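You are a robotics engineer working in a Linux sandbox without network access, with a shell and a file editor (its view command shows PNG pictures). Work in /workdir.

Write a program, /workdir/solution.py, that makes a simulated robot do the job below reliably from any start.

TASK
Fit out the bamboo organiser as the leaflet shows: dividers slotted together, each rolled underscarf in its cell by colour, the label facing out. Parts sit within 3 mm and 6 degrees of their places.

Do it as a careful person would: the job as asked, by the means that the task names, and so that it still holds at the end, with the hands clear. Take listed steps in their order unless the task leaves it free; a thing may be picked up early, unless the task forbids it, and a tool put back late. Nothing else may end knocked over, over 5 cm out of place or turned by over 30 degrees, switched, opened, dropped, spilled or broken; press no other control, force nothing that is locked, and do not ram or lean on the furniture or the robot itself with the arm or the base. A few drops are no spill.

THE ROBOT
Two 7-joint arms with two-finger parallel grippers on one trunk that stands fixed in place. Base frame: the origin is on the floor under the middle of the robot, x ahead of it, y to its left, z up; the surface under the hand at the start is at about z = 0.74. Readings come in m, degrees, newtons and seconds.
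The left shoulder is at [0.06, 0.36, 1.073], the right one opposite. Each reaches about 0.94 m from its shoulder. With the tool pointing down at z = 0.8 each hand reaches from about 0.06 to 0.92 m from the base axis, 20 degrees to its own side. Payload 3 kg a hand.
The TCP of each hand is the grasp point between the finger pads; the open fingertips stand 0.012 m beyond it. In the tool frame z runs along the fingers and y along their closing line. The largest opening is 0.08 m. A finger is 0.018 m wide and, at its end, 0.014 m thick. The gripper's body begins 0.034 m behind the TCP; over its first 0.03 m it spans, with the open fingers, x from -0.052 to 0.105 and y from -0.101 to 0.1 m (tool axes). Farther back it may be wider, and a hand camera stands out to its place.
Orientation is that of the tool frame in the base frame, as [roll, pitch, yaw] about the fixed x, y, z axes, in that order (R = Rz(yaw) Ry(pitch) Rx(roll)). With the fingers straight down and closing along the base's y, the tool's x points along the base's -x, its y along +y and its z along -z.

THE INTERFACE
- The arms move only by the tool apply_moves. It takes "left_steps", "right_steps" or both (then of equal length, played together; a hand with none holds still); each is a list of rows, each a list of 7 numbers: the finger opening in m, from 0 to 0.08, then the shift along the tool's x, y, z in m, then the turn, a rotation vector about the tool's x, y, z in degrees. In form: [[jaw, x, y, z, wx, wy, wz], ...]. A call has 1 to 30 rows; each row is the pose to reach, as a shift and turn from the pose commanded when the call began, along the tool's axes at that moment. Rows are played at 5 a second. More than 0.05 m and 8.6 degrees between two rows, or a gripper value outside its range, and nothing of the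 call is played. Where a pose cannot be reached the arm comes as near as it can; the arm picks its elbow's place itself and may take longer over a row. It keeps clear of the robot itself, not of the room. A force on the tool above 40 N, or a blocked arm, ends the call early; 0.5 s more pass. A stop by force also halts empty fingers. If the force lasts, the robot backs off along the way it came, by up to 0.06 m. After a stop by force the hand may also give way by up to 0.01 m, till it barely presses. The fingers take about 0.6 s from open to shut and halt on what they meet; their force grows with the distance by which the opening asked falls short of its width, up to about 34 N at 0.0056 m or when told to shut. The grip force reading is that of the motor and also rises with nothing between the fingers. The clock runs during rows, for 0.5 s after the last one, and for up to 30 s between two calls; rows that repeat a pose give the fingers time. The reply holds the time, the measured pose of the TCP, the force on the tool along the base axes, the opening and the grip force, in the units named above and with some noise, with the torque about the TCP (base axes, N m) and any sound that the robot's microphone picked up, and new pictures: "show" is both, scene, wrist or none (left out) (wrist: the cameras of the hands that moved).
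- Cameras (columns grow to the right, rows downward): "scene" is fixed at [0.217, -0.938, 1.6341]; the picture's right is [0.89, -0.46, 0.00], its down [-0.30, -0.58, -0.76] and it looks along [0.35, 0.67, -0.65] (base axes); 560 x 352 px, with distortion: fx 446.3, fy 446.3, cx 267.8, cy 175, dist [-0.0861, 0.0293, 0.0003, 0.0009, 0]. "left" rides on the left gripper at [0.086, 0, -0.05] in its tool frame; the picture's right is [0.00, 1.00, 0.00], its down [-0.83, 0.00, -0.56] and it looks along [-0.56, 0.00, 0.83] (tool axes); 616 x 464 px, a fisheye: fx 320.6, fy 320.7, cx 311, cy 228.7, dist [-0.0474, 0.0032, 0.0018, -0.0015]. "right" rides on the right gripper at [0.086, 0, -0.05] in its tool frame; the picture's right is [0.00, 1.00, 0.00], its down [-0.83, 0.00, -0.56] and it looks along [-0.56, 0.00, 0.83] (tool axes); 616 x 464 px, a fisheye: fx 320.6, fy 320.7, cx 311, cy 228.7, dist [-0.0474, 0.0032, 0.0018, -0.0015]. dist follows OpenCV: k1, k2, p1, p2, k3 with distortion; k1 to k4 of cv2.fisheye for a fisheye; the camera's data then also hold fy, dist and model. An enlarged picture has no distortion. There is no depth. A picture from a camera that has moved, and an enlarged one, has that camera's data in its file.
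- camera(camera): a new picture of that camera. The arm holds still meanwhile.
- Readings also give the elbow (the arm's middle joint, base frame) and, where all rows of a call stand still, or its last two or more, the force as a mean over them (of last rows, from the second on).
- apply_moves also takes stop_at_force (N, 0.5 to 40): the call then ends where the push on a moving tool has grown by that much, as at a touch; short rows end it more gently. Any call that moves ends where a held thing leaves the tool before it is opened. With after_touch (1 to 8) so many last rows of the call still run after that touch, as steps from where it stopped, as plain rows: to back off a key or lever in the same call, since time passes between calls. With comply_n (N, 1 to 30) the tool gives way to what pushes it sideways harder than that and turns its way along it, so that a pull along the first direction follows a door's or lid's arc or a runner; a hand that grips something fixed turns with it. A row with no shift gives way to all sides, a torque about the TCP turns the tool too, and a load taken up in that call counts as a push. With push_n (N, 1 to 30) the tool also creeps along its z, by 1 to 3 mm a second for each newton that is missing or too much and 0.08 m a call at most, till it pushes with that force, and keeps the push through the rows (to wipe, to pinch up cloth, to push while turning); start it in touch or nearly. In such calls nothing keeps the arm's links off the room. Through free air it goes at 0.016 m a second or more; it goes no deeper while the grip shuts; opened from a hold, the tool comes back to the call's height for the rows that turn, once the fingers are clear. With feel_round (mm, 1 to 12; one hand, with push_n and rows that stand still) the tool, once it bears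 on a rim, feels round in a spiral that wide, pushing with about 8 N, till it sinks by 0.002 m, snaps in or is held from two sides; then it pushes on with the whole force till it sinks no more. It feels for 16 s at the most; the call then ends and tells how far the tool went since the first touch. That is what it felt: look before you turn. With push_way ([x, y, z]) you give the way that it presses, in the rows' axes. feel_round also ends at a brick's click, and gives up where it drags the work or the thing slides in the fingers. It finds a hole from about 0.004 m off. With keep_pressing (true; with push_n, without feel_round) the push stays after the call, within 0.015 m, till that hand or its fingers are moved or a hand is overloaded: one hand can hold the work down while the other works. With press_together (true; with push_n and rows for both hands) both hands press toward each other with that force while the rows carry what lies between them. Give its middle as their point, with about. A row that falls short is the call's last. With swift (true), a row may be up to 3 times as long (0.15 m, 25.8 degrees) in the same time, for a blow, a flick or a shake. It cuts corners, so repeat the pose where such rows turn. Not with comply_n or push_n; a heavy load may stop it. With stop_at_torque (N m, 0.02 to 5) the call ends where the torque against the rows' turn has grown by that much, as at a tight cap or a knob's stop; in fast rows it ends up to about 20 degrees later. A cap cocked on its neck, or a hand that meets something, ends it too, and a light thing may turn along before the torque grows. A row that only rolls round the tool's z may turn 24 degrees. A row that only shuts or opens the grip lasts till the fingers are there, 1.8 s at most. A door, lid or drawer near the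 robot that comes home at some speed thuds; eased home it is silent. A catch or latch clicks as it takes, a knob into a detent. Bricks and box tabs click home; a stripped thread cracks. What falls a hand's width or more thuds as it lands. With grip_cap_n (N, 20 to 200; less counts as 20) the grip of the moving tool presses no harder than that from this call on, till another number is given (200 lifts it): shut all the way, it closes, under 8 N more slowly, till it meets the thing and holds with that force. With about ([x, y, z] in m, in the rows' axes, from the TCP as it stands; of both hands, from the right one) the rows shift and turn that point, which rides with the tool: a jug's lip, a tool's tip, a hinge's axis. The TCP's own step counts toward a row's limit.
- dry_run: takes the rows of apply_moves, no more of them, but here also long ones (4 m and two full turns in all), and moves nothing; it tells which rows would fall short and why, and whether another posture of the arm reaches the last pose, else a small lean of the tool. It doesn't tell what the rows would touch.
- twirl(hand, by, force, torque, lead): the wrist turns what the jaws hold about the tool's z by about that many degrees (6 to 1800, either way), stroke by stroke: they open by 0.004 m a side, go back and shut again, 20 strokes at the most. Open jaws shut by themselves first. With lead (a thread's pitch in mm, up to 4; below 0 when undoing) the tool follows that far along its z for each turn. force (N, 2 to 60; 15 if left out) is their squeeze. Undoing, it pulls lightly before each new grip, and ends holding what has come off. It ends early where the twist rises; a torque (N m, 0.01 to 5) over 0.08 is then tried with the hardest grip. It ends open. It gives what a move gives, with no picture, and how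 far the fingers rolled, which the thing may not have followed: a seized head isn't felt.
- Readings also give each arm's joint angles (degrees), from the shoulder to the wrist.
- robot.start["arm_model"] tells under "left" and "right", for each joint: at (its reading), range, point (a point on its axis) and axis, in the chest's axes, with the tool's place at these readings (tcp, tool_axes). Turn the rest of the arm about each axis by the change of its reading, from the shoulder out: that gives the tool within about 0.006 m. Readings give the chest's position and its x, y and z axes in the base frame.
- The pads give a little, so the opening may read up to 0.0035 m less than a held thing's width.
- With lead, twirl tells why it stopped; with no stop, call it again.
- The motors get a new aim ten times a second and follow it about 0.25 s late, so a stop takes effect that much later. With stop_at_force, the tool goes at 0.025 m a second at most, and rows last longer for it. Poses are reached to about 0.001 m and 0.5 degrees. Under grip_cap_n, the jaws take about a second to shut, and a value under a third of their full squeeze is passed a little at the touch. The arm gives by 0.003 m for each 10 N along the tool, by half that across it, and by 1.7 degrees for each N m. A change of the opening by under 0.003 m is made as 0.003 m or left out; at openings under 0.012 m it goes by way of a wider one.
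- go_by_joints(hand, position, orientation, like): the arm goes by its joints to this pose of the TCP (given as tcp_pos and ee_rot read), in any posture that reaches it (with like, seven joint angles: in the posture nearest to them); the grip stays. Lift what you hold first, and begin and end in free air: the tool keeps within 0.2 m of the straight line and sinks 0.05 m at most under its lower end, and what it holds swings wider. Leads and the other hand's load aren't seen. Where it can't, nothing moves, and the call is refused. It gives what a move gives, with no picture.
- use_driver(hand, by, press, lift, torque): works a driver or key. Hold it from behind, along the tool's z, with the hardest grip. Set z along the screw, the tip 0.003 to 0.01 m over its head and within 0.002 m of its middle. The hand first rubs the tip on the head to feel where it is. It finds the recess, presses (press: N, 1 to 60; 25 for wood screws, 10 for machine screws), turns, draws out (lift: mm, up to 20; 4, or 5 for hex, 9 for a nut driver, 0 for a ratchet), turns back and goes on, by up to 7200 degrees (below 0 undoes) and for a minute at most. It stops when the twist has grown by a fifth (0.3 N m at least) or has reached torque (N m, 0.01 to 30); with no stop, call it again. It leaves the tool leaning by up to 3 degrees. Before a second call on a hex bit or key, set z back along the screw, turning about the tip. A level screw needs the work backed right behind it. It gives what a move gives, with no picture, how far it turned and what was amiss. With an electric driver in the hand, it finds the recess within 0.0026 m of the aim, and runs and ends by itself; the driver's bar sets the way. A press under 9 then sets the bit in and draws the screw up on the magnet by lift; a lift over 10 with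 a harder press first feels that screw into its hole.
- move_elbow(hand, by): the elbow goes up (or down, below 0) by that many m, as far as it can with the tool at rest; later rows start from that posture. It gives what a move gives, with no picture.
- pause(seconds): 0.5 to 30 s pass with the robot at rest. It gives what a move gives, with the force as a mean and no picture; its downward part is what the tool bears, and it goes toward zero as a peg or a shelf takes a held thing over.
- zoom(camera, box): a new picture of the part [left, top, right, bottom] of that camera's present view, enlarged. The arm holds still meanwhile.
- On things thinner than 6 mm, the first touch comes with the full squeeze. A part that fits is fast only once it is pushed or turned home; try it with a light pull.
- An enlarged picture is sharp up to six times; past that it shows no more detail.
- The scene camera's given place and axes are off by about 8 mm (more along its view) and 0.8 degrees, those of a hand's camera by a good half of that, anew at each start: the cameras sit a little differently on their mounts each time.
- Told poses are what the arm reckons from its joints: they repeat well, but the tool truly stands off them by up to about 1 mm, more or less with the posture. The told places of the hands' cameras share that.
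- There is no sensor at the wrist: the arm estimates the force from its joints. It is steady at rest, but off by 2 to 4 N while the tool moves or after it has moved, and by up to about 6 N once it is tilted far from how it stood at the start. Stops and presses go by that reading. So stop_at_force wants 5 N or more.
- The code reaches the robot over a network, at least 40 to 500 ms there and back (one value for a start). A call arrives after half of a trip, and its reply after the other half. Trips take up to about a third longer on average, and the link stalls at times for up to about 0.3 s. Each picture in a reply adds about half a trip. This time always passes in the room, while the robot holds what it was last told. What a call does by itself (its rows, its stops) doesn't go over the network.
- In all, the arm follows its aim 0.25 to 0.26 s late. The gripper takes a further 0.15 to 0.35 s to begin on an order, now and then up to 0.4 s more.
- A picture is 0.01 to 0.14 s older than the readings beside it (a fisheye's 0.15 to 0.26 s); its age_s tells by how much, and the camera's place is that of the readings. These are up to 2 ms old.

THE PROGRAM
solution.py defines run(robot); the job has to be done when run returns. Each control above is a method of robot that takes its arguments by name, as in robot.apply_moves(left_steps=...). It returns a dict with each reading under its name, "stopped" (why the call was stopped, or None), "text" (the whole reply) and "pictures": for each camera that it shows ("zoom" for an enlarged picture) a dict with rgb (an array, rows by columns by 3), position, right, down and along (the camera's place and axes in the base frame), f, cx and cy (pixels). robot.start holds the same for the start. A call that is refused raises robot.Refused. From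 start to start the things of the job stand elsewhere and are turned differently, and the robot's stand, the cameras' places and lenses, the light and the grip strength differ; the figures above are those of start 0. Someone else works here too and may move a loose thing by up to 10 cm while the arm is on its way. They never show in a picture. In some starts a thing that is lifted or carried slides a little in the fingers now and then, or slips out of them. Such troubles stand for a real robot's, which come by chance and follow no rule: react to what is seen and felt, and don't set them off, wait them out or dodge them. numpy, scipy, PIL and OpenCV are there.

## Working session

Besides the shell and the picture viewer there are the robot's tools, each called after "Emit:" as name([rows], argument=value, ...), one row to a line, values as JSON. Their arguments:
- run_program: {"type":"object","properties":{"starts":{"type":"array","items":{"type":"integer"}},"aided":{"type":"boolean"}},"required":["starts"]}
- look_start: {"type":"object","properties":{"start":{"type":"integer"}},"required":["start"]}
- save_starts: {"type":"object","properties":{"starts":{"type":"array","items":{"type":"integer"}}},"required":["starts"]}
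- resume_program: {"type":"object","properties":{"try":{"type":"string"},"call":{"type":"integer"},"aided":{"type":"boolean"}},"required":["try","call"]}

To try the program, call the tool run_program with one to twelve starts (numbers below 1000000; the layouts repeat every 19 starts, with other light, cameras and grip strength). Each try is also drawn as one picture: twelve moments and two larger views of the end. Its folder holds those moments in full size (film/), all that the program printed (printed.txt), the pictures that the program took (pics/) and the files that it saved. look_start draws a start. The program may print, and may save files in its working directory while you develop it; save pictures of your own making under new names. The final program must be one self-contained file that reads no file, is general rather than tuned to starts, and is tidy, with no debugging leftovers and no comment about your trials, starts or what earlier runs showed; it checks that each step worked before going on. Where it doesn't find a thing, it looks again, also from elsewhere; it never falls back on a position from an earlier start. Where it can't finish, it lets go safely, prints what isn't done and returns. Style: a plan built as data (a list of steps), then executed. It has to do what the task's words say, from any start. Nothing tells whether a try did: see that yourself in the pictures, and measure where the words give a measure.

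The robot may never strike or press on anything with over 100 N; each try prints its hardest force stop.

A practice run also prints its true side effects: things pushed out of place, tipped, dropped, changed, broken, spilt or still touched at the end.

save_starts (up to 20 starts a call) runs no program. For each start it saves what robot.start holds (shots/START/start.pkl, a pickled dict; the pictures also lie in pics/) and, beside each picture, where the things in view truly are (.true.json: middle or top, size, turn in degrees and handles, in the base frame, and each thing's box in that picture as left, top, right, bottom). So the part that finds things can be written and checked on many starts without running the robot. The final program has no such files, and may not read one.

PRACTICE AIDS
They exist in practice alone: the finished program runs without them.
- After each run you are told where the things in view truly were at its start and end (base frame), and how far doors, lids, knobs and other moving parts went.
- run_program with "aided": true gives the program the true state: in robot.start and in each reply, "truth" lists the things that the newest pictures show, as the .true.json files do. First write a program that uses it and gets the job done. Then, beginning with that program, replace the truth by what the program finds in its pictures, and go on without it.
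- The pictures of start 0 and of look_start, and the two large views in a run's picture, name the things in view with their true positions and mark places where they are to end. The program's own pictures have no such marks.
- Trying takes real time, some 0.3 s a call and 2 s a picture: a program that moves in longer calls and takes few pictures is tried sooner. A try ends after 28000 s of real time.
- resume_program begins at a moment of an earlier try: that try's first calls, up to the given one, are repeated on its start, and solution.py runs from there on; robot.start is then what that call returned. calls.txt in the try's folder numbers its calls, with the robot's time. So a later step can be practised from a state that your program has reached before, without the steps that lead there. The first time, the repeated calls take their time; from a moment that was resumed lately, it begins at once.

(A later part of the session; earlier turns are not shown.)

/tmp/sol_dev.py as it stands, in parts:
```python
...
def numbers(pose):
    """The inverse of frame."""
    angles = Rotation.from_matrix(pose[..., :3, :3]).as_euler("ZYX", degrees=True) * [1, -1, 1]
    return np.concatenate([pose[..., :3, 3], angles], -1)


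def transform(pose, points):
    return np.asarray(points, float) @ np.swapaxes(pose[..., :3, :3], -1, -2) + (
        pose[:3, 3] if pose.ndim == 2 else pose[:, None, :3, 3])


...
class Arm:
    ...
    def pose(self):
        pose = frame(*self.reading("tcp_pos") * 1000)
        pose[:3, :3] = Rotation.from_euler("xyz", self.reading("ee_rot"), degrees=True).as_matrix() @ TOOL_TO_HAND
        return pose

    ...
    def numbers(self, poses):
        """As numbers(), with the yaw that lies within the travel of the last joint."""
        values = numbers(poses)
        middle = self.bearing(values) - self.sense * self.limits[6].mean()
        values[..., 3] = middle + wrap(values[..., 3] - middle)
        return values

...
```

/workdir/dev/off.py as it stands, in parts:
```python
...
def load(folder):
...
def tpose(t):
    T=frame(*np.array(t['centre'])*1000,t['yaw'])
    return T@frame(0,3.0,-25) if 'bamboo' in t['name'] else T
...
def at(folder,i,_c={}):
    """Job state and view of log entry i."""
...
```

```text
truly, at the end (base frame, m): bamboo organiser middle [0.66, 0.073, 0.765], turned 169.0 degrees; long divider middle [0.665, 0.097, 0.768], turned -10.0 degrees; short divider middle [0.691, 0.064, 0.768], turned -101.0 degrees; long divider middle [0.654, 0.043, 0.768], turned -11.0 degrees; short divider middle [0.628, 0.075, 0.768], turned -101.0 degrees; label card middle [0.675, 0.158, 0.775], turned 169.0 degrees; rolled underscarf middle [0.732, 0.112, 0.782], turned 72.0 degrees; rolled underscarf middle [0.669, 0.124, 0.782], turned 20.0 degrees; rolled underscarf middle [0.606, 0.137, 0.782], turned 79.0 degrees; rolled underscarf middle [0.721, 0.057, 0.782], turned -101.0 degrees; rolled underscarf middle [0.658, 0.069, 0.782], turned 66.0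 degrees; rolled underscarf middle [0.595, 0.082, 0.782], turned -6.0 degrees; rolled underscarf middle [0.712, 0.005, 0.782], turned -153.0 degrees; rolled underscarf middle [0.648, 0.015, 0.782], turned 99.0 degrees; rolled underscarf middle [0.586, 0.027, 0.782], turned 95.0 degrees
#47 check second long divider True [ 0.1  0.1  2.3 -0.2 -0.1 -0. ]
#47 fit the second long divider: the second long divider does not sit in its place
#61 check second long divider True [ 0.2  0.2  2.  -0.1  0.  -0. ]
#75 check first long divider True [-0.1 -0.2  1.7  0.2 -0.   0. ]
#89 check second short divider True [ 0.1 -0.1  0.2 -0.2 -0.1  0. ]
#103 check first short divider True [ 0.   0.4  0.3 -0.   0.2 -0. ]
#115 check green roll True [ 0.8 -0.7  0.  -0.  -0.   0. ]
#128 check blue roll True [ 0.7  1.2  0.   0.  -0.   0. ]
#140 check black roll True [-0.4  0.3  0.   0.  -0.   0. ]
#152 check pink roll True [ 0.8  0.9  0.   0.  -0.   0. ]
#164 check red roll True [ 0.3  0.5  0.  -0.  -0.   0. ]
#176 check purple roll True [ 1.2 -0.4  0.  -0.  -0.   0. ]
#189 check white roll True [ 0.1  0.4  0.   0.  -0.   0. ]
#201 check tan roll True [-0.1  0.7  0.   0.  -0.   0. ]
#214 check brown roll True [ 0.8 -0.8  0.  -0.  -0.   0. ]
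#234 check label True [ 0.4  0.6  0.5 -0.  -0.2  0.5]
#235 cpu 20 real 425

start 13: the program ran to its end; ended at 551 s after 260 calls; force stops 0; side effects: none; picture: runs/015_start13/film.png
truly, at the start (base frame, m): bamboo organiser middle [0.672, 0.064, 0.765], turned 82.0 degrees; long divider middle [0.745, 0.406, 0.765], turned 17.0 degrees; short divider middle [0.767, 0.333, 0.765], turned 17.0 degrees; long divider middle [0.756, 0.37, 0.765], turned 17.0 degrees; short divider middle [0.778, 0.297, 0.765], turned 17.0 degrees; label card middle [0.789, 0.26, 0.768], turned 17.0 degrees; rolled underscarf middle [0.709, -0.188, 0.774], turned 80.0 degrees; rolled underscarf middle [0.796, -0.316, 0.774], turned 36.0 degrees; rolled underscarf middle [0.493, -0.16, 0.774], turned -65.0 degrees; rolled underscarf middle [0.714, -0.118, 0.774], turned -9.0 degrees; rolled underscarf middle [0.593, -0.323, 0.774], turned -21.0 degrees; rolled underscarf middle [0.6, -0.139, 0.774], turned 101.0 degrees; rolled underscarf middle [0.618, -0.216, 0.774], turned 20.0 degrees; rolled underscarf middle [0.711, -0.334, 0.774], turned 62.0 degrees; rolled underscarf middle [0.783, -0.193, 0.774], turned 64.0 degrees; short arm middle [0.574, -0.415, 0.754], turned 0.0 degrees
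truly, at the end (base frame, m): bamboo organiser middle [0.672, 0.064, 0.765], turned 82.0 degrees; long divider middle [0.696, 0.06, 0.768], turned -98.0 degrees; short divider middle [0.664, 0.033, 0.768], turned -8.0 degrees; long divider middle [0.642, 0.068, 0.768], turned -98.0 degrees; short divider middle [0.673, 0.096, 0.768], turned -8.0 degrees; label card middle [0.786, 0.046, 0.741], turned 83.0 degrees; rolled underscarf middle [0.715, -0.008, 0.782], turned 118.0 degrees; rolled underscarf middle [0.725, 0.056, 0.782], turned 49.0 degrees; rolled underscarf middle [0.733, 0.12, 0.782], turned -64.0 degrees; rolled underscarf middle [0.66, 0.001, 0.782], turned -37.0 degrees; rolled underscarf middle [0.669, 0.064, 0.782], turned 10.0 degrees; rolled underscarf middle [0.678, 0.127, 0.782], turned -177.0 degrees; rolled underscarf middle [0.606, 0.008, 0.782], turned 12.0 degrees; rolled underscarf middle [0.614, 0.072, 0.782], turned 104.0 degrees; rolled underscarf middle [0.624, 0.136, 0.782], turned 95.0 degrees
#45 check second long divider True [-0.3 -0.1  0.3 -0.   0.1 -0. ]
#59 check first long divider True [-0.   0.5  1.9 -0.1  0.7 -0. ]
#73 check second short divider True [-0.   0.2  2.2 -0.1 -0.1  0. ]
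#73 fit the second short divider: the second short divider does not sit in its place
#87 check second short divider True [-0.   0.2  0.8 -0.2 -1.1 -0. ]
#101 check first short divider True [-0.   0.   1.2 -0.  -1.   0. ]
#114 check green roll True [-1.4 -0.1  0.   0.  -0.   0. ]
#126 check blue roll True [-0.2  0.5  0.   0.  -0.   0. ]
#138 check black roll True [ 0.6  0.3  0.   0.  -0.   0. ]
#150 check pink roll True [-0.1  0.4  0.  -0.  -0.   0. ]
#162 check red roll True [-1.1 -0.7  0.  -0.  -0.   0. ]
#175 check purple roll True [-0.9 -0.4  0.   0.  -0.   0. ]
#178 fit the white roll: the white roll is not where it was
#198 check white roll True [-1.4 -0.7  0.  -0.  -0.   0. ]
#210 check tan roll True [-0.3 -1.1  0.   0.  -0.   0. ]
#223 check brown roll True [-0.6 -0.5  0.  -0.  -0.   0. ]
#253 fit the label: the label does not go in
#259 fit the label: the fingers did not close on the label
#260 cpu 22 real 445

start 14: the program ran to its end; ended at 951 s after 384 calls; force stops 0; side effects: none; picture: runs/015_start14/film.png
truly, at the start (base frame, m): bamboo organiser middle [0.658, 0.109, 0.765], turned -99.0 degrees; long divider middle [0.585, 0.433, 0.765], turned 15.0 degrees; short divider middle [0.604, 0.359, 0.765], turned 15.0 degrees; long divider middle [0.595, 0.396, 0.765], turned 15.0 degrees; short divider middle [0.614, 0.322, 0.765], turned 15.0 degrees; label card middle [0.623, 0.286, 0.768], turned 15.0 degrees; rolled underscarf middle [0.538, -0.157, 0.774], turned 105.0 degrees; rolled underscarf middle [0.687, -0.259, 0.774], turned 135.0 degrees; rolled underscarf middle [0.485, -0.065, 0.774], turned 56.0 degrees; rolled underscarf middle [0.733, -0.061, 0.774], turned -133.0 degrees; rolled underscarf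 middle [0.613, -0.233, 0.774], turned -82.0 degrees; rolled underscarf middle [0.617, -0.097, 0.774], turned -44.0 degrees; rolled underscarf middle [0.476, -0.264, 0.774], turned 27.0 degrees; rolled underscarf middle [0.608, -0.299, 0.774], turned -178.0 degrees; rolled underscarf middle [0.761, -0.135, 0.774], turned 84.0 degrees; medium arm middle [0.694, -0.365, 0.754], turned 0.0 degrees
truly, at the end (base frame, m): bamboo organiser middle [0.658, 0.11, 0.765], turned -99.0 degrees; long divider middle [0.634, 0.114, 0.768], turned -99.0 degrees; short divider middle [0.666, 0.141, 0.768], turned -9.0 degrees; long divider middle [0.688, 0.106, 0.768], turned -99.0 degrees; short divider middle [0.657, 0.079, 0.794], turned -8.0 degrees; label card middle [0.572, 0.124, 0.775], turned -99.0 degrees; rolled underscarf middle [0.616, 0.182, 0.782], turned 136.0 degrees; rolled underscarf middle [0.606, 0.117, 0.782], turned -153.0 degrees; rolled underscarf middle [0.597, 0.056, 0.782], turned 77.0 degrees; rolled underscarf middle [0.671, 0.172, 0.782], turned -122.0 degrees; rolled underscarf middle [0.661, 0.108, 0.782], turned 7.0 degrees; rolled underscarf middle [0.65, 0.047, 0.782], turned -52.0 degrees; rolled underscarf middle [0.726, 0.165, 0.782], turned -142.0 degrees; rolled underscarf middle [0.714, 0.101, 0.782], turned 142.0 degrees; rolled underscarf middle [0.706, 0.035, 0.782], turned 46.0 degrees; short arm middle [0.524, -0.365, 0.754], turned 0.0 degrees
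#45 check second long divider True [ 0.5  0.4  0.7 -0.   1.3 -0. ]
#59 check first long divider True [ 0.1 -0.   0.4 -0.   0.2 -0. ]
#89 fit the second short divider: the second short divider does not go in
#97 fit the second short divider: the fingers did not close on the second short divider
#131 check first short divider True [ 0.   0.  -0.8 -0.1  1.1  0. ]
#146 check green roll True [-0.  1.  0.  0. -0.  0.]
#176 fit the blue roll: the blue roll does not go in
#181 fit the blue roll: the blue roll is not where it was
#206 check black roll True [ 3.7  0.7  0.  -0.  -0.   0. ]
#206 fit the black roll: the black roll does not sit in its place
#210 fit the black roll: the fingers met something on their way to the black roll
#222 check pink roll True [ 0.9 -0.2  0.  -0.  -0.   0. ]
#253 fit the red roll: the red roll does not go in
#258 fit the red roll: the red roll is not where it was
#261 fit the purple roll: the purple roll is not where it was
#299 fit the purple roll: the purple roll does not go in
#315 check white roll True [-0.1 -0.4  0.  -0.  -0.   0. ]
#346 fit the tan roll: the tan roll does not go in
#351 fit the tan roll: the tan roll is not where it was
#363 check brown roll True [-0.9 -0.4  0.   0.  -0.   0. ]
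#383 check label True [-0.2 -0.1  0.1 -1.  -0.  -1.3]
#384 cpu 26 real 648

start 15: the program ran to its end; ended at 517 s after 222 calls; force stops 0; side effects: none; picture: runs/015_start15/film.png
truly, at the start (base frame, m): bamboo organiser middle [0.672, 0.076, 0.765], turned 172.0 degrees; long divider middle [0.593, 0.395, 0.765], turned 38.0 degrees; short divider middle [0.639, 0.334, 0.765], turned 38.0 degrees; long divider middle [0.616, 0.364, 0.765], turned 38.0 degrees; short divider middle [0.662, 0.304, 0.765], turned 38.0 degrees; label card middle [0.685, 0.274, 0.768], turned 38.0 degrees; rolled underscarf middle [0.626, -0.229, 0.774], turned 114.0 degrees; rolled underscarf middle [0.788, -0.306, 0.774], turned 118.0 degrees; rolled underscarf middle [0.52, -0.097, 0.774], turned -5.0 degrees; rolled underscarf middle [0.751, -0.098, 0.774], turned 77.0 degrees; rolled underscarf middle [0.381, -0.163, 0.774], turned 164.0 degrees; rolled underscarf middle [0.622, -0.076, 0.774], turned -55.0 degrees; rolled underscarf middle [0.456, -0.195, 0.774], turned 106.0 degrees; rolled underscarf middle [0.667, -0.318, 0.774], turned -4.0 degrees; rolled underscarf middle [0.811, -0.231, 0.774], turned 78.0 degrees; divider rack middle [0.639, 0.334, 0.748], turned -52.0 degrees
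truly, at the end (base frame, m): bamboo organiser middle [0.673, 0.075, 0.765], turned 172.0 degrees; long divider middle [0.676, 0.1, 0.768], turned -8.0 degrees; short divider middle [0.704, 0.069, 0.768], turned -98.0 degrees; long divider middle [0.668, 0.045, 0.768], turned -8.0 degrees; short divider middle [0.641, 0.077, 0.768], turned -98.0 degrees; label card middle [0.685, 0.162, 0.775], turned 171.0 degrees; rolled underscarf middle [0.743, 0.118, 0.782], turned 146.0 degrees; rolled underscarf middle [0.68, 0.128, 0.782], turned 160.0 degrees; rolled underscarf middle [0.616, 0.138, 0.782], turned 6.0 degrees; rolled underscarf middle [0.734, 0.063, 0.782], turned 48.0 degrees; rolled underscarf middle [0.671, 0.073, 0.782], turned 135.0 degrees; rolled underscarf middle [0.609, 0.082, 0.782], turned -73.0 degrees; rolled underscarf middle [0.726, 0.009, 0.782], turned 118.0 degrees; rolled underscarf middle [0.663, 0.018, 0.782], turned 38.0 degrees; rolled underscarf middle [0.6, 0.027, 0.782], turned 69.0 degrees
#47 check second long divider True [ 0.1  0.5  1.8 -0.   0.1 -0. ]
#61 check first long divider True [ 0.2  0.3  1.9  0.   0.  -0. ]
#75 check second short divider True [ 0.  -0.2  0.   0.   0.5 -0. ]
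#89 check first short divider True [-0.1 -0.3  0.5 -0.  -0.   0. ]
#102 check green roll True [ 1.3  0.   0.   0.  -0.   0. ]
#114 check blue roll True [ 1.7  0.4  0.  -0.  -0.   0. ]
#126 check black roll True [ 0.5 -0.1  0.  -0.  -0.   0. ]
#138 check pink roll True [ 1.7  1.1  0.  -0.  -0.   0. ]
#151 check red roll True [ 1.1 -0.8  0.   0.  -0.   0. ]
#164 check purple roll True [-0.3 -0.1  0.   0.  -0.   0. ]
#176 check white roll True [ 0.3  0.5  0.   0.  -0.   0. ]
#188 check tan roll True [ 0.2 -0.3  0.   0.  -0.   0. ]
#201 check brown roll True [ 1.  -1.3  0.  -0.  -0.   0. ]
#221 check label True [-0.1  0.2  2.3 -0.4 -0.2 -1.1]
#221 fit the label: the label does not sit in its place
#221 fit the label: neither hand can bring the label to its place
#222 cpu 19 real 414

start 16: the program ran to its end; ended at 523 s after 240 calls; force stops 0; side effects: none; picture: runs/015_start16/film.png
truly, at the start (base frame, m): bamboo organiser middle [0.686, 0.165, 0.765], turned 25.0 degrees; long divider middle [0.727, 0.513, 0.765], turned -18.0 degrees; short divider middle [0.704, 0.44, 0.765], turned -18.0 degrees; long divider middle [0.716, 0.477, 0.765], turned -18.0 degrees; short divider middle [0.692, 0.404, 0.765], turned -18.0 degrees; label card middle [0.681, 0.368, 0.768], turned -18.0 degrees; rolled underscarf middle [0.771, -0.114, 0.774], turned 76.0 degrees; rolled underscarf middle [0.851, -0.227, 0.774], turned 129.0 degrees; rolled underscarf middle [0.623, -0.054, 0.774], turned -71.0 degrees; rolled underscarf middle [0.855, -0.06, 0.774], turned 142.0 degrees; rolled underscarf middle [0.575, -0.226, 0.774], turned -152.0 degrees; rolled underscarf middle [0.864, 0.046, 0.774], turned 92.0 degrees; rolled underscarf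 middle [0.496, -0.031, 0.774], turned -126.0 degrees; rolled underscarf middle [0.684, -0.135, 0.774], turned 108.0 degrees; rolled underscarf middle [0.756, -0.033, 0.774], turned -94.0 degrees; short arm middle [0.624, -0.315, 0.754], turned 0.0 degrees
truly, at the end (base frame, m): bamboo organiser middle [0.687, 0.165, 0.765], turned 26.0 degrees; long divider middle [0.698, 0.143, 0.768], turned 26.0 degrees; short divider middle [0.657, 0.153, 0.768], turned -64.0 degrees; long divider middle [0.674, 0.192, 0.768], turned 26.0 degrees; short divider middle [0.715, 0.182, 0.768], turned -64.0 degrees; label card middle [0.726, 0.087, 0.775], turned 26.0 degrees; rolled underscarf middle [0.652, 0.092, 0.782], turned 52.0 degrees; rolled underscarf middle [0.708, 0.118, 0.782], turned 94.0 degrees; rolled underscarf middle [0.767, 0.145, 0.782], turned -22.0 degrees; rolled underscarf middle [0.627, 0.139, 0.782], turned -142.0 degrees; rolled underscarf middle [0.685, 0.167, 0.782], turned -126.0 degrees; rolled underscarf middle [0.87, 0.074, 0.774], turned 72.0 degrees; rolled underscarf middle [0.604, 0.189, 0.782], turned -141.0 degrees; rolled underscarf middle [0.662, 0.216, 0.782], turned 124.0 degrees; rolled underscarf middle [0.72, 0.245, 0.782], turned -68.0 degrees
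#46 check second long divider True [ 0.1  0.5  1.7 -0.  -0.1 -0. ]
#60 check first long divider True [ 0.2 -0.   2.5 -0.  -0.1  0. ]
#60 fit the first long divider: the first long divider does not sit in its place
#74 check first long divider True [ 0.  -0.4  1.2 -0.1 -0.8  0. ]
#88 check second short divider True [ 0.1 -0.1  0.5  0.2  0.   0. ]
#102 check first short divider True [ 0.   0.1  0.2  0.1  0.5 -0. ]
#114 check green roll True [ 0.3  0.   0.  -0.  -0.   0. ]
#126 check blue roll True [-0.4 -0.9  0.   0.  -0.   0. ]
#138 check black roll True [ 0.3 -0.1  0.   0.  -0.   0. ]
#152 check pink roll True [-1.2 -0.   0.  -0.  -0.   0. ]
#165 check red roll True [-1.1 -0.5  0.  -0.  -0.   0. ]
#170 fit the purple roll: there is no room to put the purple roll down
#175 fit the purple roll: the purple roll is not where it was
#188 check white roll True [ 0.8  1.9  0.  -0.  -0.   0. ]
#200 check tan roll True [-1.2  1.1  0.  -0.  -0.   0. ]
#213 check brown roll True [-0.4 -0.3  0.  -0.  -0.   0. ]
#239 check label True [ 1.1  0.3 -3.5  0.1  0.3  0.7]
#239 fit the label: the label does not sit in its place
#239 fit the label: neither hand can bring the label to its place
#240 cpu 21 real 422

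start 17: the program ran to its end; ended at 579 s after 222 calls; force stops 0; side effects: none; picture: runs/015_start17/film.png
truly, at the start (base frame, m): bamboo organiser middle [0.7, 0.063, 0.765], turned 2.0 degrees; long divider middle [0.66, 0.351, 0.765], turned 26.0 degrees; short divider middle [0.693, 0.283, 0.765], turned 26.0 degrees; long divider middle [0.676, 0.317, 0.765], turned 26.0 degrees; short divider middle [0.71, 0.249, 0.765], turned 26.0 degrees; label card middle [0.726, 0.215, 0.768], turned 26.0 degrees; rolled underscarf middle [0.723, -0.239, 0.774], turned 82.0 degrees; rolled underscarf middle [0.829, -0.311, 0.774], turned -95.0 degrees; rolled underscarf middle [0.513, -0.061, 0.774], turned 31.0 degrees; rolled underscarf middle [0.807, -0.091, 0.774], turned -79.0 degrees; rolled underscarf middle [0.588, -0.315, 0.774], turned -65.0 degrees; rolled underscarf middle [0.702, -0.085, 0.774], turned -53.0 degrees; rolled underscarf middle [0.642, -0.214, 0.774], turned -117.0 degrees; rolled underscarf middle [0.682, -0.336, 0.774], turned -78.0 degrees; rolled underscarf middle [0.867, -0.23, 0.774], turned 124.0 degrees; divider rack middle [0.693, 0.283, 0.748], turned -64.0 degrees
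truly, at the end (base frame, m): bamboo organiser middle [0.7, 0.064, 0.765], turned 2.0 degrees; long divider middle [0.701, 0.039, 0.768], turned 2.0 degrees; short divider middle [0.668, 0.065, 0.768], turned -89.0 degrees; long divider middle [0.7, 0.093, 0.768], turned 2.0 degrees; short divider middle [0.732, 0.067, 0.768], turned -89.0 degrees; label card middle [0.703, -0.024, 0.775], turned 2.0 degrees; rolled underscarf middle [0.637, 0.009, 0.782], turned 124.0 degrees; rolled underscarf middle [0.702, 0.011, 0.782], turned -43.0 degrees; rolled underscarf middle [0.766, 0.013, 0.782], turned 102.0 degrees; rolled underscarf middle [0.636, 0.065, 0.782], turned -67.0 degrees; rolled underscarf middle [0.7, 0.067, 0.782], turned -113.0 degrees; rolled underscarf middle [0.764, 0.069, 0.782], turned -42.0 degrees; rolled underscarf middle [0.634, 0.119, 0.782], turned -86.0 degrees; rolled underscarf middle [0.698, 0.121, 0.782], turned -37.0 degrees; rolled underscarf middle [0.761, 0.122, 0.782], turned -154.0 degrees
#45 check second long divider True [ 0.2 -0.5  0.4  0.  -0.8 -0. ]
#59 check first long divider True [-0.  -0.4  1.4  0.2  0.6 -0. ]
#73 check second short divider True [-0.1 -0.   0.9 -0.2 -0.1  0. ]
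#87 check first short divider True [ 0.   0.2 -0.9 -0.2 -0.2  0. ]
#100 check green roll True [-0.8 -0.7  0.  -0.  -0.   0. ]
#112 check blue roll True [ 0.2 -0.2  0.   0.  -0.   0. ]
#124 check black roll True [-1.  -0.9  0.   0.  -0.   0. ]
#136 check pink roll True [ 0.4  0.1  0.  -0.  -0.   0. ]
#148 check red roll True [-0.3  0.8  0.  -0.  -0.   0. ]
#161 check purple roll True [ 0.2  0.9  0.   0.  -0.   0. ]
#174 check white roll True [-0.6 -1.4  0.   0.  -0.   0. ]
#186 check tan roll True [ 0.6 -0.8  0.   0.  -0.   0. ]
#199 check brown roll True [ 0.3 -0.4  0.  -0.  -0.   0. ]
#220 check label True [ 0.5 -2.  -0.  -0.5  0.5 -0.9]
#222 cpu 19 real 419

start 18: the program ran to its end; ended at 1106 s after 441 calls; force stops 0; side effects: none; picture: runs/015_start18/film.png
truly, at the start (base frame, m): bamboo organiser middle [0.6, 0.064, 0.765], turned -98.0 degrees; long divider middle [0.686, 0.407, 0.765], turned -16.0 degrees; short divider middle [0.665, 0.334, 0.765], turned -16.0 degrees; long divider middle [0.676, 0.37, 0.765], turned -16.0 degrees; short divider middle [0.655, 0.297, 0.765], turned -16.0 degrees; label card middle [0.645, 0.261, 0.768], turned -16.0 degrees; rolled underscarf middle [0.576, -0.19, 0.774], turned 106.0 degrees; rolled underscarf middle [0.804, -0.311, 0.774], turned 98.0 degrees; rolled underscarf middle [0.474, -0.151, 0.774], turned -134.0 degrees; rolled underscarf middle [0.699, -0.1, 0.774], turned -13.0 degrees; rolled underscarf middle [0.542, -0.361, 0.774], turned -62.0 degrees; rolled underscarf middle [0.607, -0.114, 0.774], turned 65.0 degrees; rolled underscarf middle [0.327, -0.102, 0.774], turned 171.0 degrees; rolled underscarf middle [0.615, -0.314, 0.774], turned -14.0 degrees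; rolled underscarf middle [0.672, -0.191, 0.774], turned 103.0 degrees; divider rack middle [0.665, 0.334, 0.748], turned -106.0 degrees
truly, at the end (base frame, m): bamboo organiser middle [0.599, 0.064, 0.765], turned -97.0 degrees; long divider middle [0.559, 0.081, 0.772], turned -96.0 degrees; short divider middle [0.606, 0.095, 0.796], turned -7.0 degrees; long divider middle [0.628, 0.06, 0.768], turned -97.0 degrees; short divider middle [0.593, 0.028, 0.795], turned -1.0 degrees; label card middle [0.511, 0.078, 0.786], turned -99.0 degrees; rolled underscarf middle [0.473, 0.118, 0.774], turned 65.0 degrees; rolled underscarf middle [0.546, 0.061, 0.804], turned 71.0 degrees; rolled underscarf middle [0.542, 0.002, 0.789], turned -159.0 degrees; rolled underscarf middle [0.608, 0.126, 0.782], turned 38.0 degrees; rolled underscarf middle [0.602, 0.062, 0.782], turned -67.0 degrees; rolled underscarf middle [0.594, -0.005, 0.782], turned -1.0 degrees; rolled underscarf middle [0.664, 0.12, 0.782], turned -146.0 degrees; rolled underscarf middle [0.658, 0.054, 0.782], turned 11.0 degrees; rolled underscarf middle [0.648, -0.007, 0.782], turned 114.0 degrees; short arm middle [0.524, -0.415, 0.754], turned 0.0 degrees
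#45 check second long divider True [-0.1  0.2  0.   0.1  0.   0. ]
#51 fit the first long divider: the first long divider is no longer between the fingers
#59 fit the first long divider: the first long divider is lost
#89 fit the second short divider: the second short divider does not go in
#93 fit the second short divider: the second short divider is not where it was
#123 fit the first short divider: the first short divider does not go in
#131 fit the first short divider: the first short divider is not where it was
#143 check green roll True [ 0.7 -0.2  0.  -0.  -0.   0. ]
#174 fit the blue roll: the blue roll does not go in
#179 fit the blue roll: the blue roll is not where it was
#192 check black roll True [ 0.6  0.5  0.  -0.  -0.   0. ]
#222 fit the pink roll: the pink roll does not go in
#227 fit the pink roll: the pink roll is not where it was
#233 fit the red roll: the red roll is no longer between the fingers
#271 fit the red roll: the red roll does not go in
#303 fit the purple roll: the purple roll does not go in
#307 fit the purple roll: the purple roll is not where it was
#337 fit the white roll: the white roll does not go in
#342 fit the white roll: the white roll is not where it was
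#373 fit the tan roll: the tan roll does not go in
#377 fit the tan roll: the tan roll is not where it was
#407 fit the brown roll: the brown roll does not go in
#412 fit the brown roll: the brown roll is not where it was
#433 fit the label: the box is not where it was
#440 fit the label: the label is not where it was
#441 cpu 27 real 724

start 20: the program ran to its end; ended at 556 s after 256 calls; force stops 0; side effects: none; picture: runs/015_start20/film.png
truly, at the start (base frame, m): bamboo organiser middle [0.572, 0.045, 0.765], turned -8.0 degrees; long divider middle [0.586, 0.351, 0.765], turned 28.0 degrees; short divider middle [0.621, 0.284, 0.765], turned 28.0 degrees; long divider middle [0.604, 0.318, 0.765], turned 28.0 degrees; short divider middle [0.639, 0.25, 0.765], turned 28.0 degrees; label card middle [0.657, 0.217, 0.768], turned 28.0 degrees; rolled underscarf middle [0.659, -0.215, 0.774], turned 97.0 degrees; rolled underscarf middle [0.757, -0.242, 0.774], turned 52.0 degrees; rolled underscarf middle [0.466, -0.113, 0.774], turned -78.0 degrees; rolled underscarf middle [0.737, 0.069, 0.774], turned 160.0 degrees; rolled underscarf middle [0.559, -0.34, 0.774], turned 2.0 degrees; rolled underscarf middle [0.751, -0.126, 0.774], turned 52.0 degrees; rolled underscarf middle [0.501, -0.192, 0.774], turned 7.0 degrees; rolled underscarf middle [0.708, -0.326, 0.774], turned 59.0 degrees; rolled underscarf middle [0.883, -0.183, 0.774], turned 112.0 degrees; divider rack middle [0.621, 0.284, 0.748], turned -62.0 degrees
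truly, at the end (base frame, m): bamboo organiser middle [0.572, 0.044, 0.765], turned -8.0 degrees; long divider middle [0.568, 0.02, 0.768], turned -8.0 degrees; short divider middle [0.54, 0.051, 0.768], turned -98.0 degrees; long divider middle [0.576, 0.074, 0.768], turned -8.0 degrees; short divider middle [0.604, 0.043, 0.768], turned -98.0 degrees; label card middle [0.559, -0.042, 0.775], turned -8.0 degrees; rolled underscarf middle [0.5, 0.0, 0.782], turned 159.0 degrees; rolled underscarf middle [0.564, -0.007, 0.782], turned 84.0 degrees; rolled underscarf middle [0.627, -0.016, 0.782], turned -77.0 degrees; rolled underscarf middle [0.51, 0.056, 0.782], turned 92.0 degrees; rolled underscarf middle [0.571, 0.046, 0.782], turned 44.0 degrees; rolled underscarf middle [0.634, 0.037, 0.782], turned 68.0 degrees; rolled underscarf middle [0.516, 0.11, 0.782], turned 99.0 degrees; rolled underscarf middle [0.579, 0.102, 0.782], turned 92.0 degrees; rolled underscarf middle [0.644, 0.092, 0.782], turned 33.0 degrees
#49 check second long divider True [-0.  -0.3  2.8 -0.1 -0.2  0. ]
#49 fit the second long divider: the second long divider does not sit in its place
#63 check second long divider True [-0.3 -0.5  2.4 -0.1  0.   0. ]
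#63 fit the second long divider: the second long divider does not sit in its place
#78 check first long divider True [-0.2  0.1  2.6 -0.1 -0.1  0. ]
#78 fit the first long divider: the first long divider does not sit in its place
#92 check first long divider True [ 0.  -0.4  1.9 -0.  -0.4  0. ]
#106 check second short divider True [ 0.1  0.   0.3  0.2 -0.  -0. ]
#120 check first short divider True [ 0.   0.1  0.3 -0.1 -0.1 -0. ]
#136 check green roll True [-0.9 -0.2  0.  -0.  -0.   0. ]
#148 check blue roll True [-1.   0.6  0.   0.  -0.   0. ]
#160 check black roll True [ 0.5  0.8  0.  -0.  -0.   0. ]
#173 check pink roll True [ 0.8  0.1  0.  -0.  -0.   0. ]
#186 check red roll True [-0.6 -0.8  0.  -0.  -0.   0. ]
#198 check purple roll True [-1.2 -0.2  0.  -0.  -0.   0. ]
#210 check white roll True [-0.6 -0.9  0.   0.  -0.   0. ]
#222 check tan roll True [-0.8 -0.2  0.  -0.  -0.   0. ]
#234 check brown roll True [-0.9 -0.2  0.  -0.  -0.   0. ]
#255 check label True [-0.2  0.   0.4 -0.4  0.2 -1.6]
#256 cpu 21 real 444

start 22: the program ran to its end; ended at 618 s after 242 calls; force stops 0; side effects: none; picture: runs/015_start22/film.png
truly, at the start (base frame, m): bamboo organiser middle [0.665, 0.054, 0.765], turned -14.0 degrees; long divider middle [0.681, 0.4, 0.765], turned 20.0 degrees; short divider middle [0.708, 0.329, 0.765], turned 20.0 degrees; long divider middle [0.694, 0.365, 0.765], turned 20.0 degrees; short divider middle [0.721, 0.293, 0.765], turned 20.0 degrees; label card middle [0.734, 0.258, 0.768], turned 20.0 degrees; rolled underscarf middle [0.684, -0.252, 0.774], turned 77.0 degrees; rolled underscarf middle [0.764, -0.357, 0.774], turned 82.0 degrees; rolled underscarf middle [0.565, -0.164, 0.774], turned 165.0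 degrees; rolled underscarf middle [0.8, -0.136, 0.774], turned -132.0 degrees; rolled underscarf middle [0.569, -0.347, 0.774], turned 73.0 degrees; rolled underscarf middle [0.656, -0.127, 0.774], turned 2.0 degrees; rolled underscarf middle [0.569, -0.241, 0.774], turned -19.0 degrees; rolled underscarf middle [0.659, -0.348, 0.774], turned 1.0 degrees; rolled underscarf middle [0.796, -0.231, 0.774], turned 110.0 degrees; divider rack middle [0.708, 0.329, 0.748], turned -70.0 degrees
truly, at the end (base frame, m): bamboo organiser middle [0.66, 0.056, 0.765], turned -16.0 degrees; long divider middle [0.653, 0.032, 0.768], turned -16.0 degrees; short divider middle [0.63, 0.067, 0.768], turned -106.0 degrees; long divider middle [0.669, 0.085, 0.768], turned -16.0 degrees; short divider middle [0.691, 0.05, 0.768], turned -106.0 degrees; label card middle [0.636, -0.028, 0.775], turned -16.0 degrees; rolled underscarf middle [0.583, 0.023, 0.782], turned 111.0 degrees; rolled underscarf middle [0.646, 0.005, 0.782], turned 117.0 degrees; rolled underscarf middle [0.707, -0.013, 0.782], turned 180.0 degrees; rolled underscarf middle [0.6, 0.076, 0.782], turned -128.0 degrees; rolled underscarf middle [0.66, 0.058, 0.782], turned 108.0 degrees; rolled underscarf middle [0.723, 0.04, 0.782], turned 7.0 degrees; rolled underscarf middle [0.614, 0.129, 0.782], turned -35.0 degrees; rolled underscarf middle [0.675, 0.112, 0.782], turned 15.0 degrees; rolled underscarf middle [0.801, -0.242, 0.774], turned 119.0 degrees
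#45 check second long divider True [ 0.2  0.3  0.7  0.   1.  -0. ]
#59 check first long divider True [-0.  -0.5  2.  -0.   0.  -0. ]
#73 check second short divider True [ 0.1 -0.2 -0.2  0.   0.8 -0. ]
#87 check first short divider True [ 0.1  0.1  0.5 -0.1  0.1  0. ]
#101 check green roll True [ 0.3 -0.5  0.  -0.  -0.   0. ]
#113 check blue roll True [-0.5 -0.   0.   0.  -0.   0. ]
#118 fit the black roll: stopped in row 8 (right hand): the held thing left the tool; the commanded pose is now the measured one
#122 fit the black roll: the black roll is not where it was
#134 check pink roll True [ 0.5 -0.1  0.   0.  -0.   0. ]
#146 check red roll True [-0.1  0.1  0.  -0.  -0.   0. ]
#158 check purple roll True [ 0.7 -0.5  0.   0.  -0.   0. ]
#170 check white roll True [-0.8 -1.   0.   0.  -0.   0. ]
#182 check tan roll True [ 0.4 -0.7  0.   0.  -0.   0. ]
#194 check brown roll True [ 0.2 -1.2  0.  -0.  -0.   0. ]
#240 check label True [ 0.3  0.2  0.1  0.1 -0.  -1. ]
#242 cpu 19 real 447
```

```bash
cd /workdir/dev; cat > trace.py <<'E'
# part pose (believed) in the box frame after each call, with truth at pictures
from off import *
def word(n): return 'rolled' if 'roll' in n else 'long' if 'long' in n else 'short divider' if 'short' in n else 'label'
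f='/workdir/runs/'+sys.argv[1]; L=pickle.load(open(f+'/log.pkl','rb'))
for i in range(int(sys.argv[2]),min(int(sys.argv[3])+1,len(L))):
    n,kw,r,st=L[i]
    if 'left_tcp_pos' not in r: print(i,n,str(r)[:100]); continue
    job,v=at(f,i); T=job.table
    a=job.left if 'left_steps' in kw or kw.get('hand')=='left' else job.right
    s='%d %s %2d%s'%(i,a.side[0],len(kw.get(a.side+'_steps',[])),'G' if 'stop_at_force' in kw else ' ')
    if a.held:
        N=numbers(inv(T.box.pose)@a.pose@a.held.pose); s+=' part %s inhand %s'%(N.round(1),numbers(a.held.pose)[[0,1,2,4]].round(1))
    else: s+=' hand %s'%numbers(a.pose).round(0)
    s+=' F%s w%.1f'%(np.array(r[a.side+'_force']),a.width)
    if r['stopped']: s+=' STOP '+r['stopped'][11:17]+r['stopped'][28:45]
    if v and a.held and v.truth:
        P=a.pose@a.held.pose; c=[t for t in v.truth if word(a.held.part.name) in t['name']]; b=[t for t in v.truth if 'bamboo' in t['name']]
        if c:
            t=min(c,key=lambda t:norm(np.array(t['centre'])*1000-P[:3,3]))
            s+='\n      true inhand %s tilt %s'%(transform(inv(a.pose),np.array(t['centre'])*1000).round(1),t['tilt'])
        if b: s+=' true box %s'%numbers(inv(T.box.pose)@tpose(b[0]))[:4].round(1)
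    print(s)
E
python trace.py 015_start14 64 90
```

```text
64 l  8  part [-202.6  -82.5  111.   114.    -0.     0. ] inhand [  1.4   0.  -15.4  -0. ] F[-0.5  1.8 -0.1] w3.2
65 l 10  part [ 32.   -0.3 112.5  90.    0.1   0. ] inhand [  1.4   0.  -15.4  -0. ] F[ 0.   1.3 -0.4] w3.2
66 l  1  part [ 32.1  -0.2 112.2  90.   -0.    0.1] inhand [  1.4   0.  -15.4  -0. ] F[-1.1  0.8  0.1] w3.2
      true inhand [  1.5  -0.3 -15.8] tilt 0 true box [-0.6  0.4 -0.2 -0.5]
67 l  1  part [ 32.5  -0.3 108.2  90.   -0.    0.1] inhand [  0.1  -0.  -15.4  -0. ] F[-1.4  0.9  1.1] w3.2
68 l 28G part [32.  -0.2 66.5 90.   0.1  0.1] inhand [  0.1  -0.  -15.4  -0. ] F[-0.7  0.7  1.9] w3.2 STOP row 16): the force on t
69 l  6  part [ 31.7   0.8 111.8  90.   -0.    0.1] inhand [  0.1  -0.  -15.4  -0. ] F[-0.8  1.1 -0.5] w3.2
70 l  1  part [ 31.8   0.6 111.5  90.   -0.    0.1] inhand [  0.1  -0.  -15.4  -0. ] F[-0.7  1.  -0.5] w3.2
      true inhand [  1.6  -0.2 -15.2] tilt 1 true box [-0.7  0.6 -0.2 -0.6]
71 l  1  part [ 31.4  -0.4 108.5  90.   -0.    0.1] inhand [ -0.4  -0.  -15.4  -0. ] F[-0.8  1.4 -0.1] w3.2
72 l 28G part [32.2  0.1 68.2 90.  -0.   0.1] inhand [ -0.4  -0.  -15.4  -0. ] F[-1.2  2.1  1.5] w3.2 STOP row 16): the force on t
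73 l  6  part [ 32.1  -0.4 112.1  90.   -0.    0.1] inhand [ -0.4  -0.  -15.4  -0. ] F[-1.7  1.8 -0.8] w3.2
74 l  1  part [ 32.1  -0.3 111.9  90.   -0.    0.1] inhand [ -0.4  -0.  -15.4  -0. ] F[-1.8  1.6 -0.6] w3.2
      true inhand [  1.8   0.3 -15.5] tilt 1 true box [-0.9  0.4 -0.2 -0.6]
75 l  1  part [ 31.1   1.  108.1  90.   -0.    0.1] inhand [ -0.3  -0.  -15.4  -0. ] F[-0.4  1.3  1. ] w3.2
76 l 28G part [31.8  1.8 63.5 90.   0.2 -0.2] inhand [ -0.3  -0.  -15.4  -0. ] F[0.  0.7 0.8] w3.5 STOP row 18): the force on t
77 l  7  part [ 31.7   1.6 112.4  90.    0.2  -0.2] inhand [ -0.3  -0.  -15.4  -0. ] F[-0.1  0.2  0.4] w3.2
78 l  1  part [ 31.6   1.5 112.   90.    0.2  -0.2] inhand [ -0.3  -0.  -15.4  -0. ] F[-0.2  0.3  0.7] w3.2
      true inhand [  1.9   0.2 -14.6] tilt 5 true box [-1.   0.3 -0.2 -0.6]
79 l  1  part [ 32.   -0.8 107.3  90.1  -0.3  -0. ] inhand [  0.1  -0.2 -15.9   4. ] F[-0.1  0.8  0.9] w3.2
80 l 28G part [33.2 -0.9 66.2 90.   0.2 -0. ] inhand [  0.1  -0.2 -15.9   4. ] F[-2.1 -0.2  1.8] w3.2 STOP row 17): the force on t
81 l  6  part [ 33.2  -0.2 112.4  90.    0.2  -0. ] inhand [  0.1  -0.2 -15.9   4. ] F[-1.3  0.4  0.5] w3.2
82 l  1  part [ 33.1  -0.3 112.1  90.    0.2  -0. ] inhand [  0.1  -0.2 -15.9   4. ] F[-1.1  0.6  0.8] w3.2
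      true inhand [  2.4  -0.  -15.1] tilt 1 true box [-0.7  0.5 -0.2 -0.6]
83 l  1  part [ 32.6   0.4 108.2  90.    0.2  -0. ] inhand [ -0.3  -0.2 -15.9   4. ] F[-0.8  1.1  0.4] w3.2
84 l 28G part [33.   0.8 66.8 90.1  0.1 -0.1] inhand [ -0.3  -0.2 -15.9   4. ] F[0.1 1.  0.7] w3.5 STOP row 17): the force on t
85 l  6  part [ 32.7   0.3 111.9  90.1  -0.4   0.2] inhand [ -0.3  -0.2 -15.9   4. ] F[-1.1 -0.6 -1. ] w3.2
86 l  1  part [ 32.7   0.3 111.7  90.1  -0.4   0.2] inhand [ -0.3  -0.2 -15.9   4. ] F[-1.2 -0.4 -1. ] w3.2
      true inhand [  3.1  -0.  -15.6] tilt 2 true box [-0.8  0.3 -0.2 -0.6]
87 l  1  part [ 31.3  -0.5 108.6  89.6   0.3  -0.1] inhand [ -0.3  -0.3 -16.2   5.8] F[-0.9  0.3 -1. ] w3.2
88 l 28G part [32.  -1.2 67.5 90.   0.3 -0.2] inhand [ -0.3  -0.3 -16.2   5.8] F[-1.   0.9  1.3] w3.2 STOP row 16): the force on t
89 l  6  part [ 31.5  -1.2 111.9  90.   -0.1  -0. ] inhand [ -0.3  -0.3 -16.2   5.8] F[0.1 0.5 0.4] w3.2
90 l  1  hand [657.  78. 868.  -9.  -6.   1.] F[-0.2  0.6  0.7] w13.3
```

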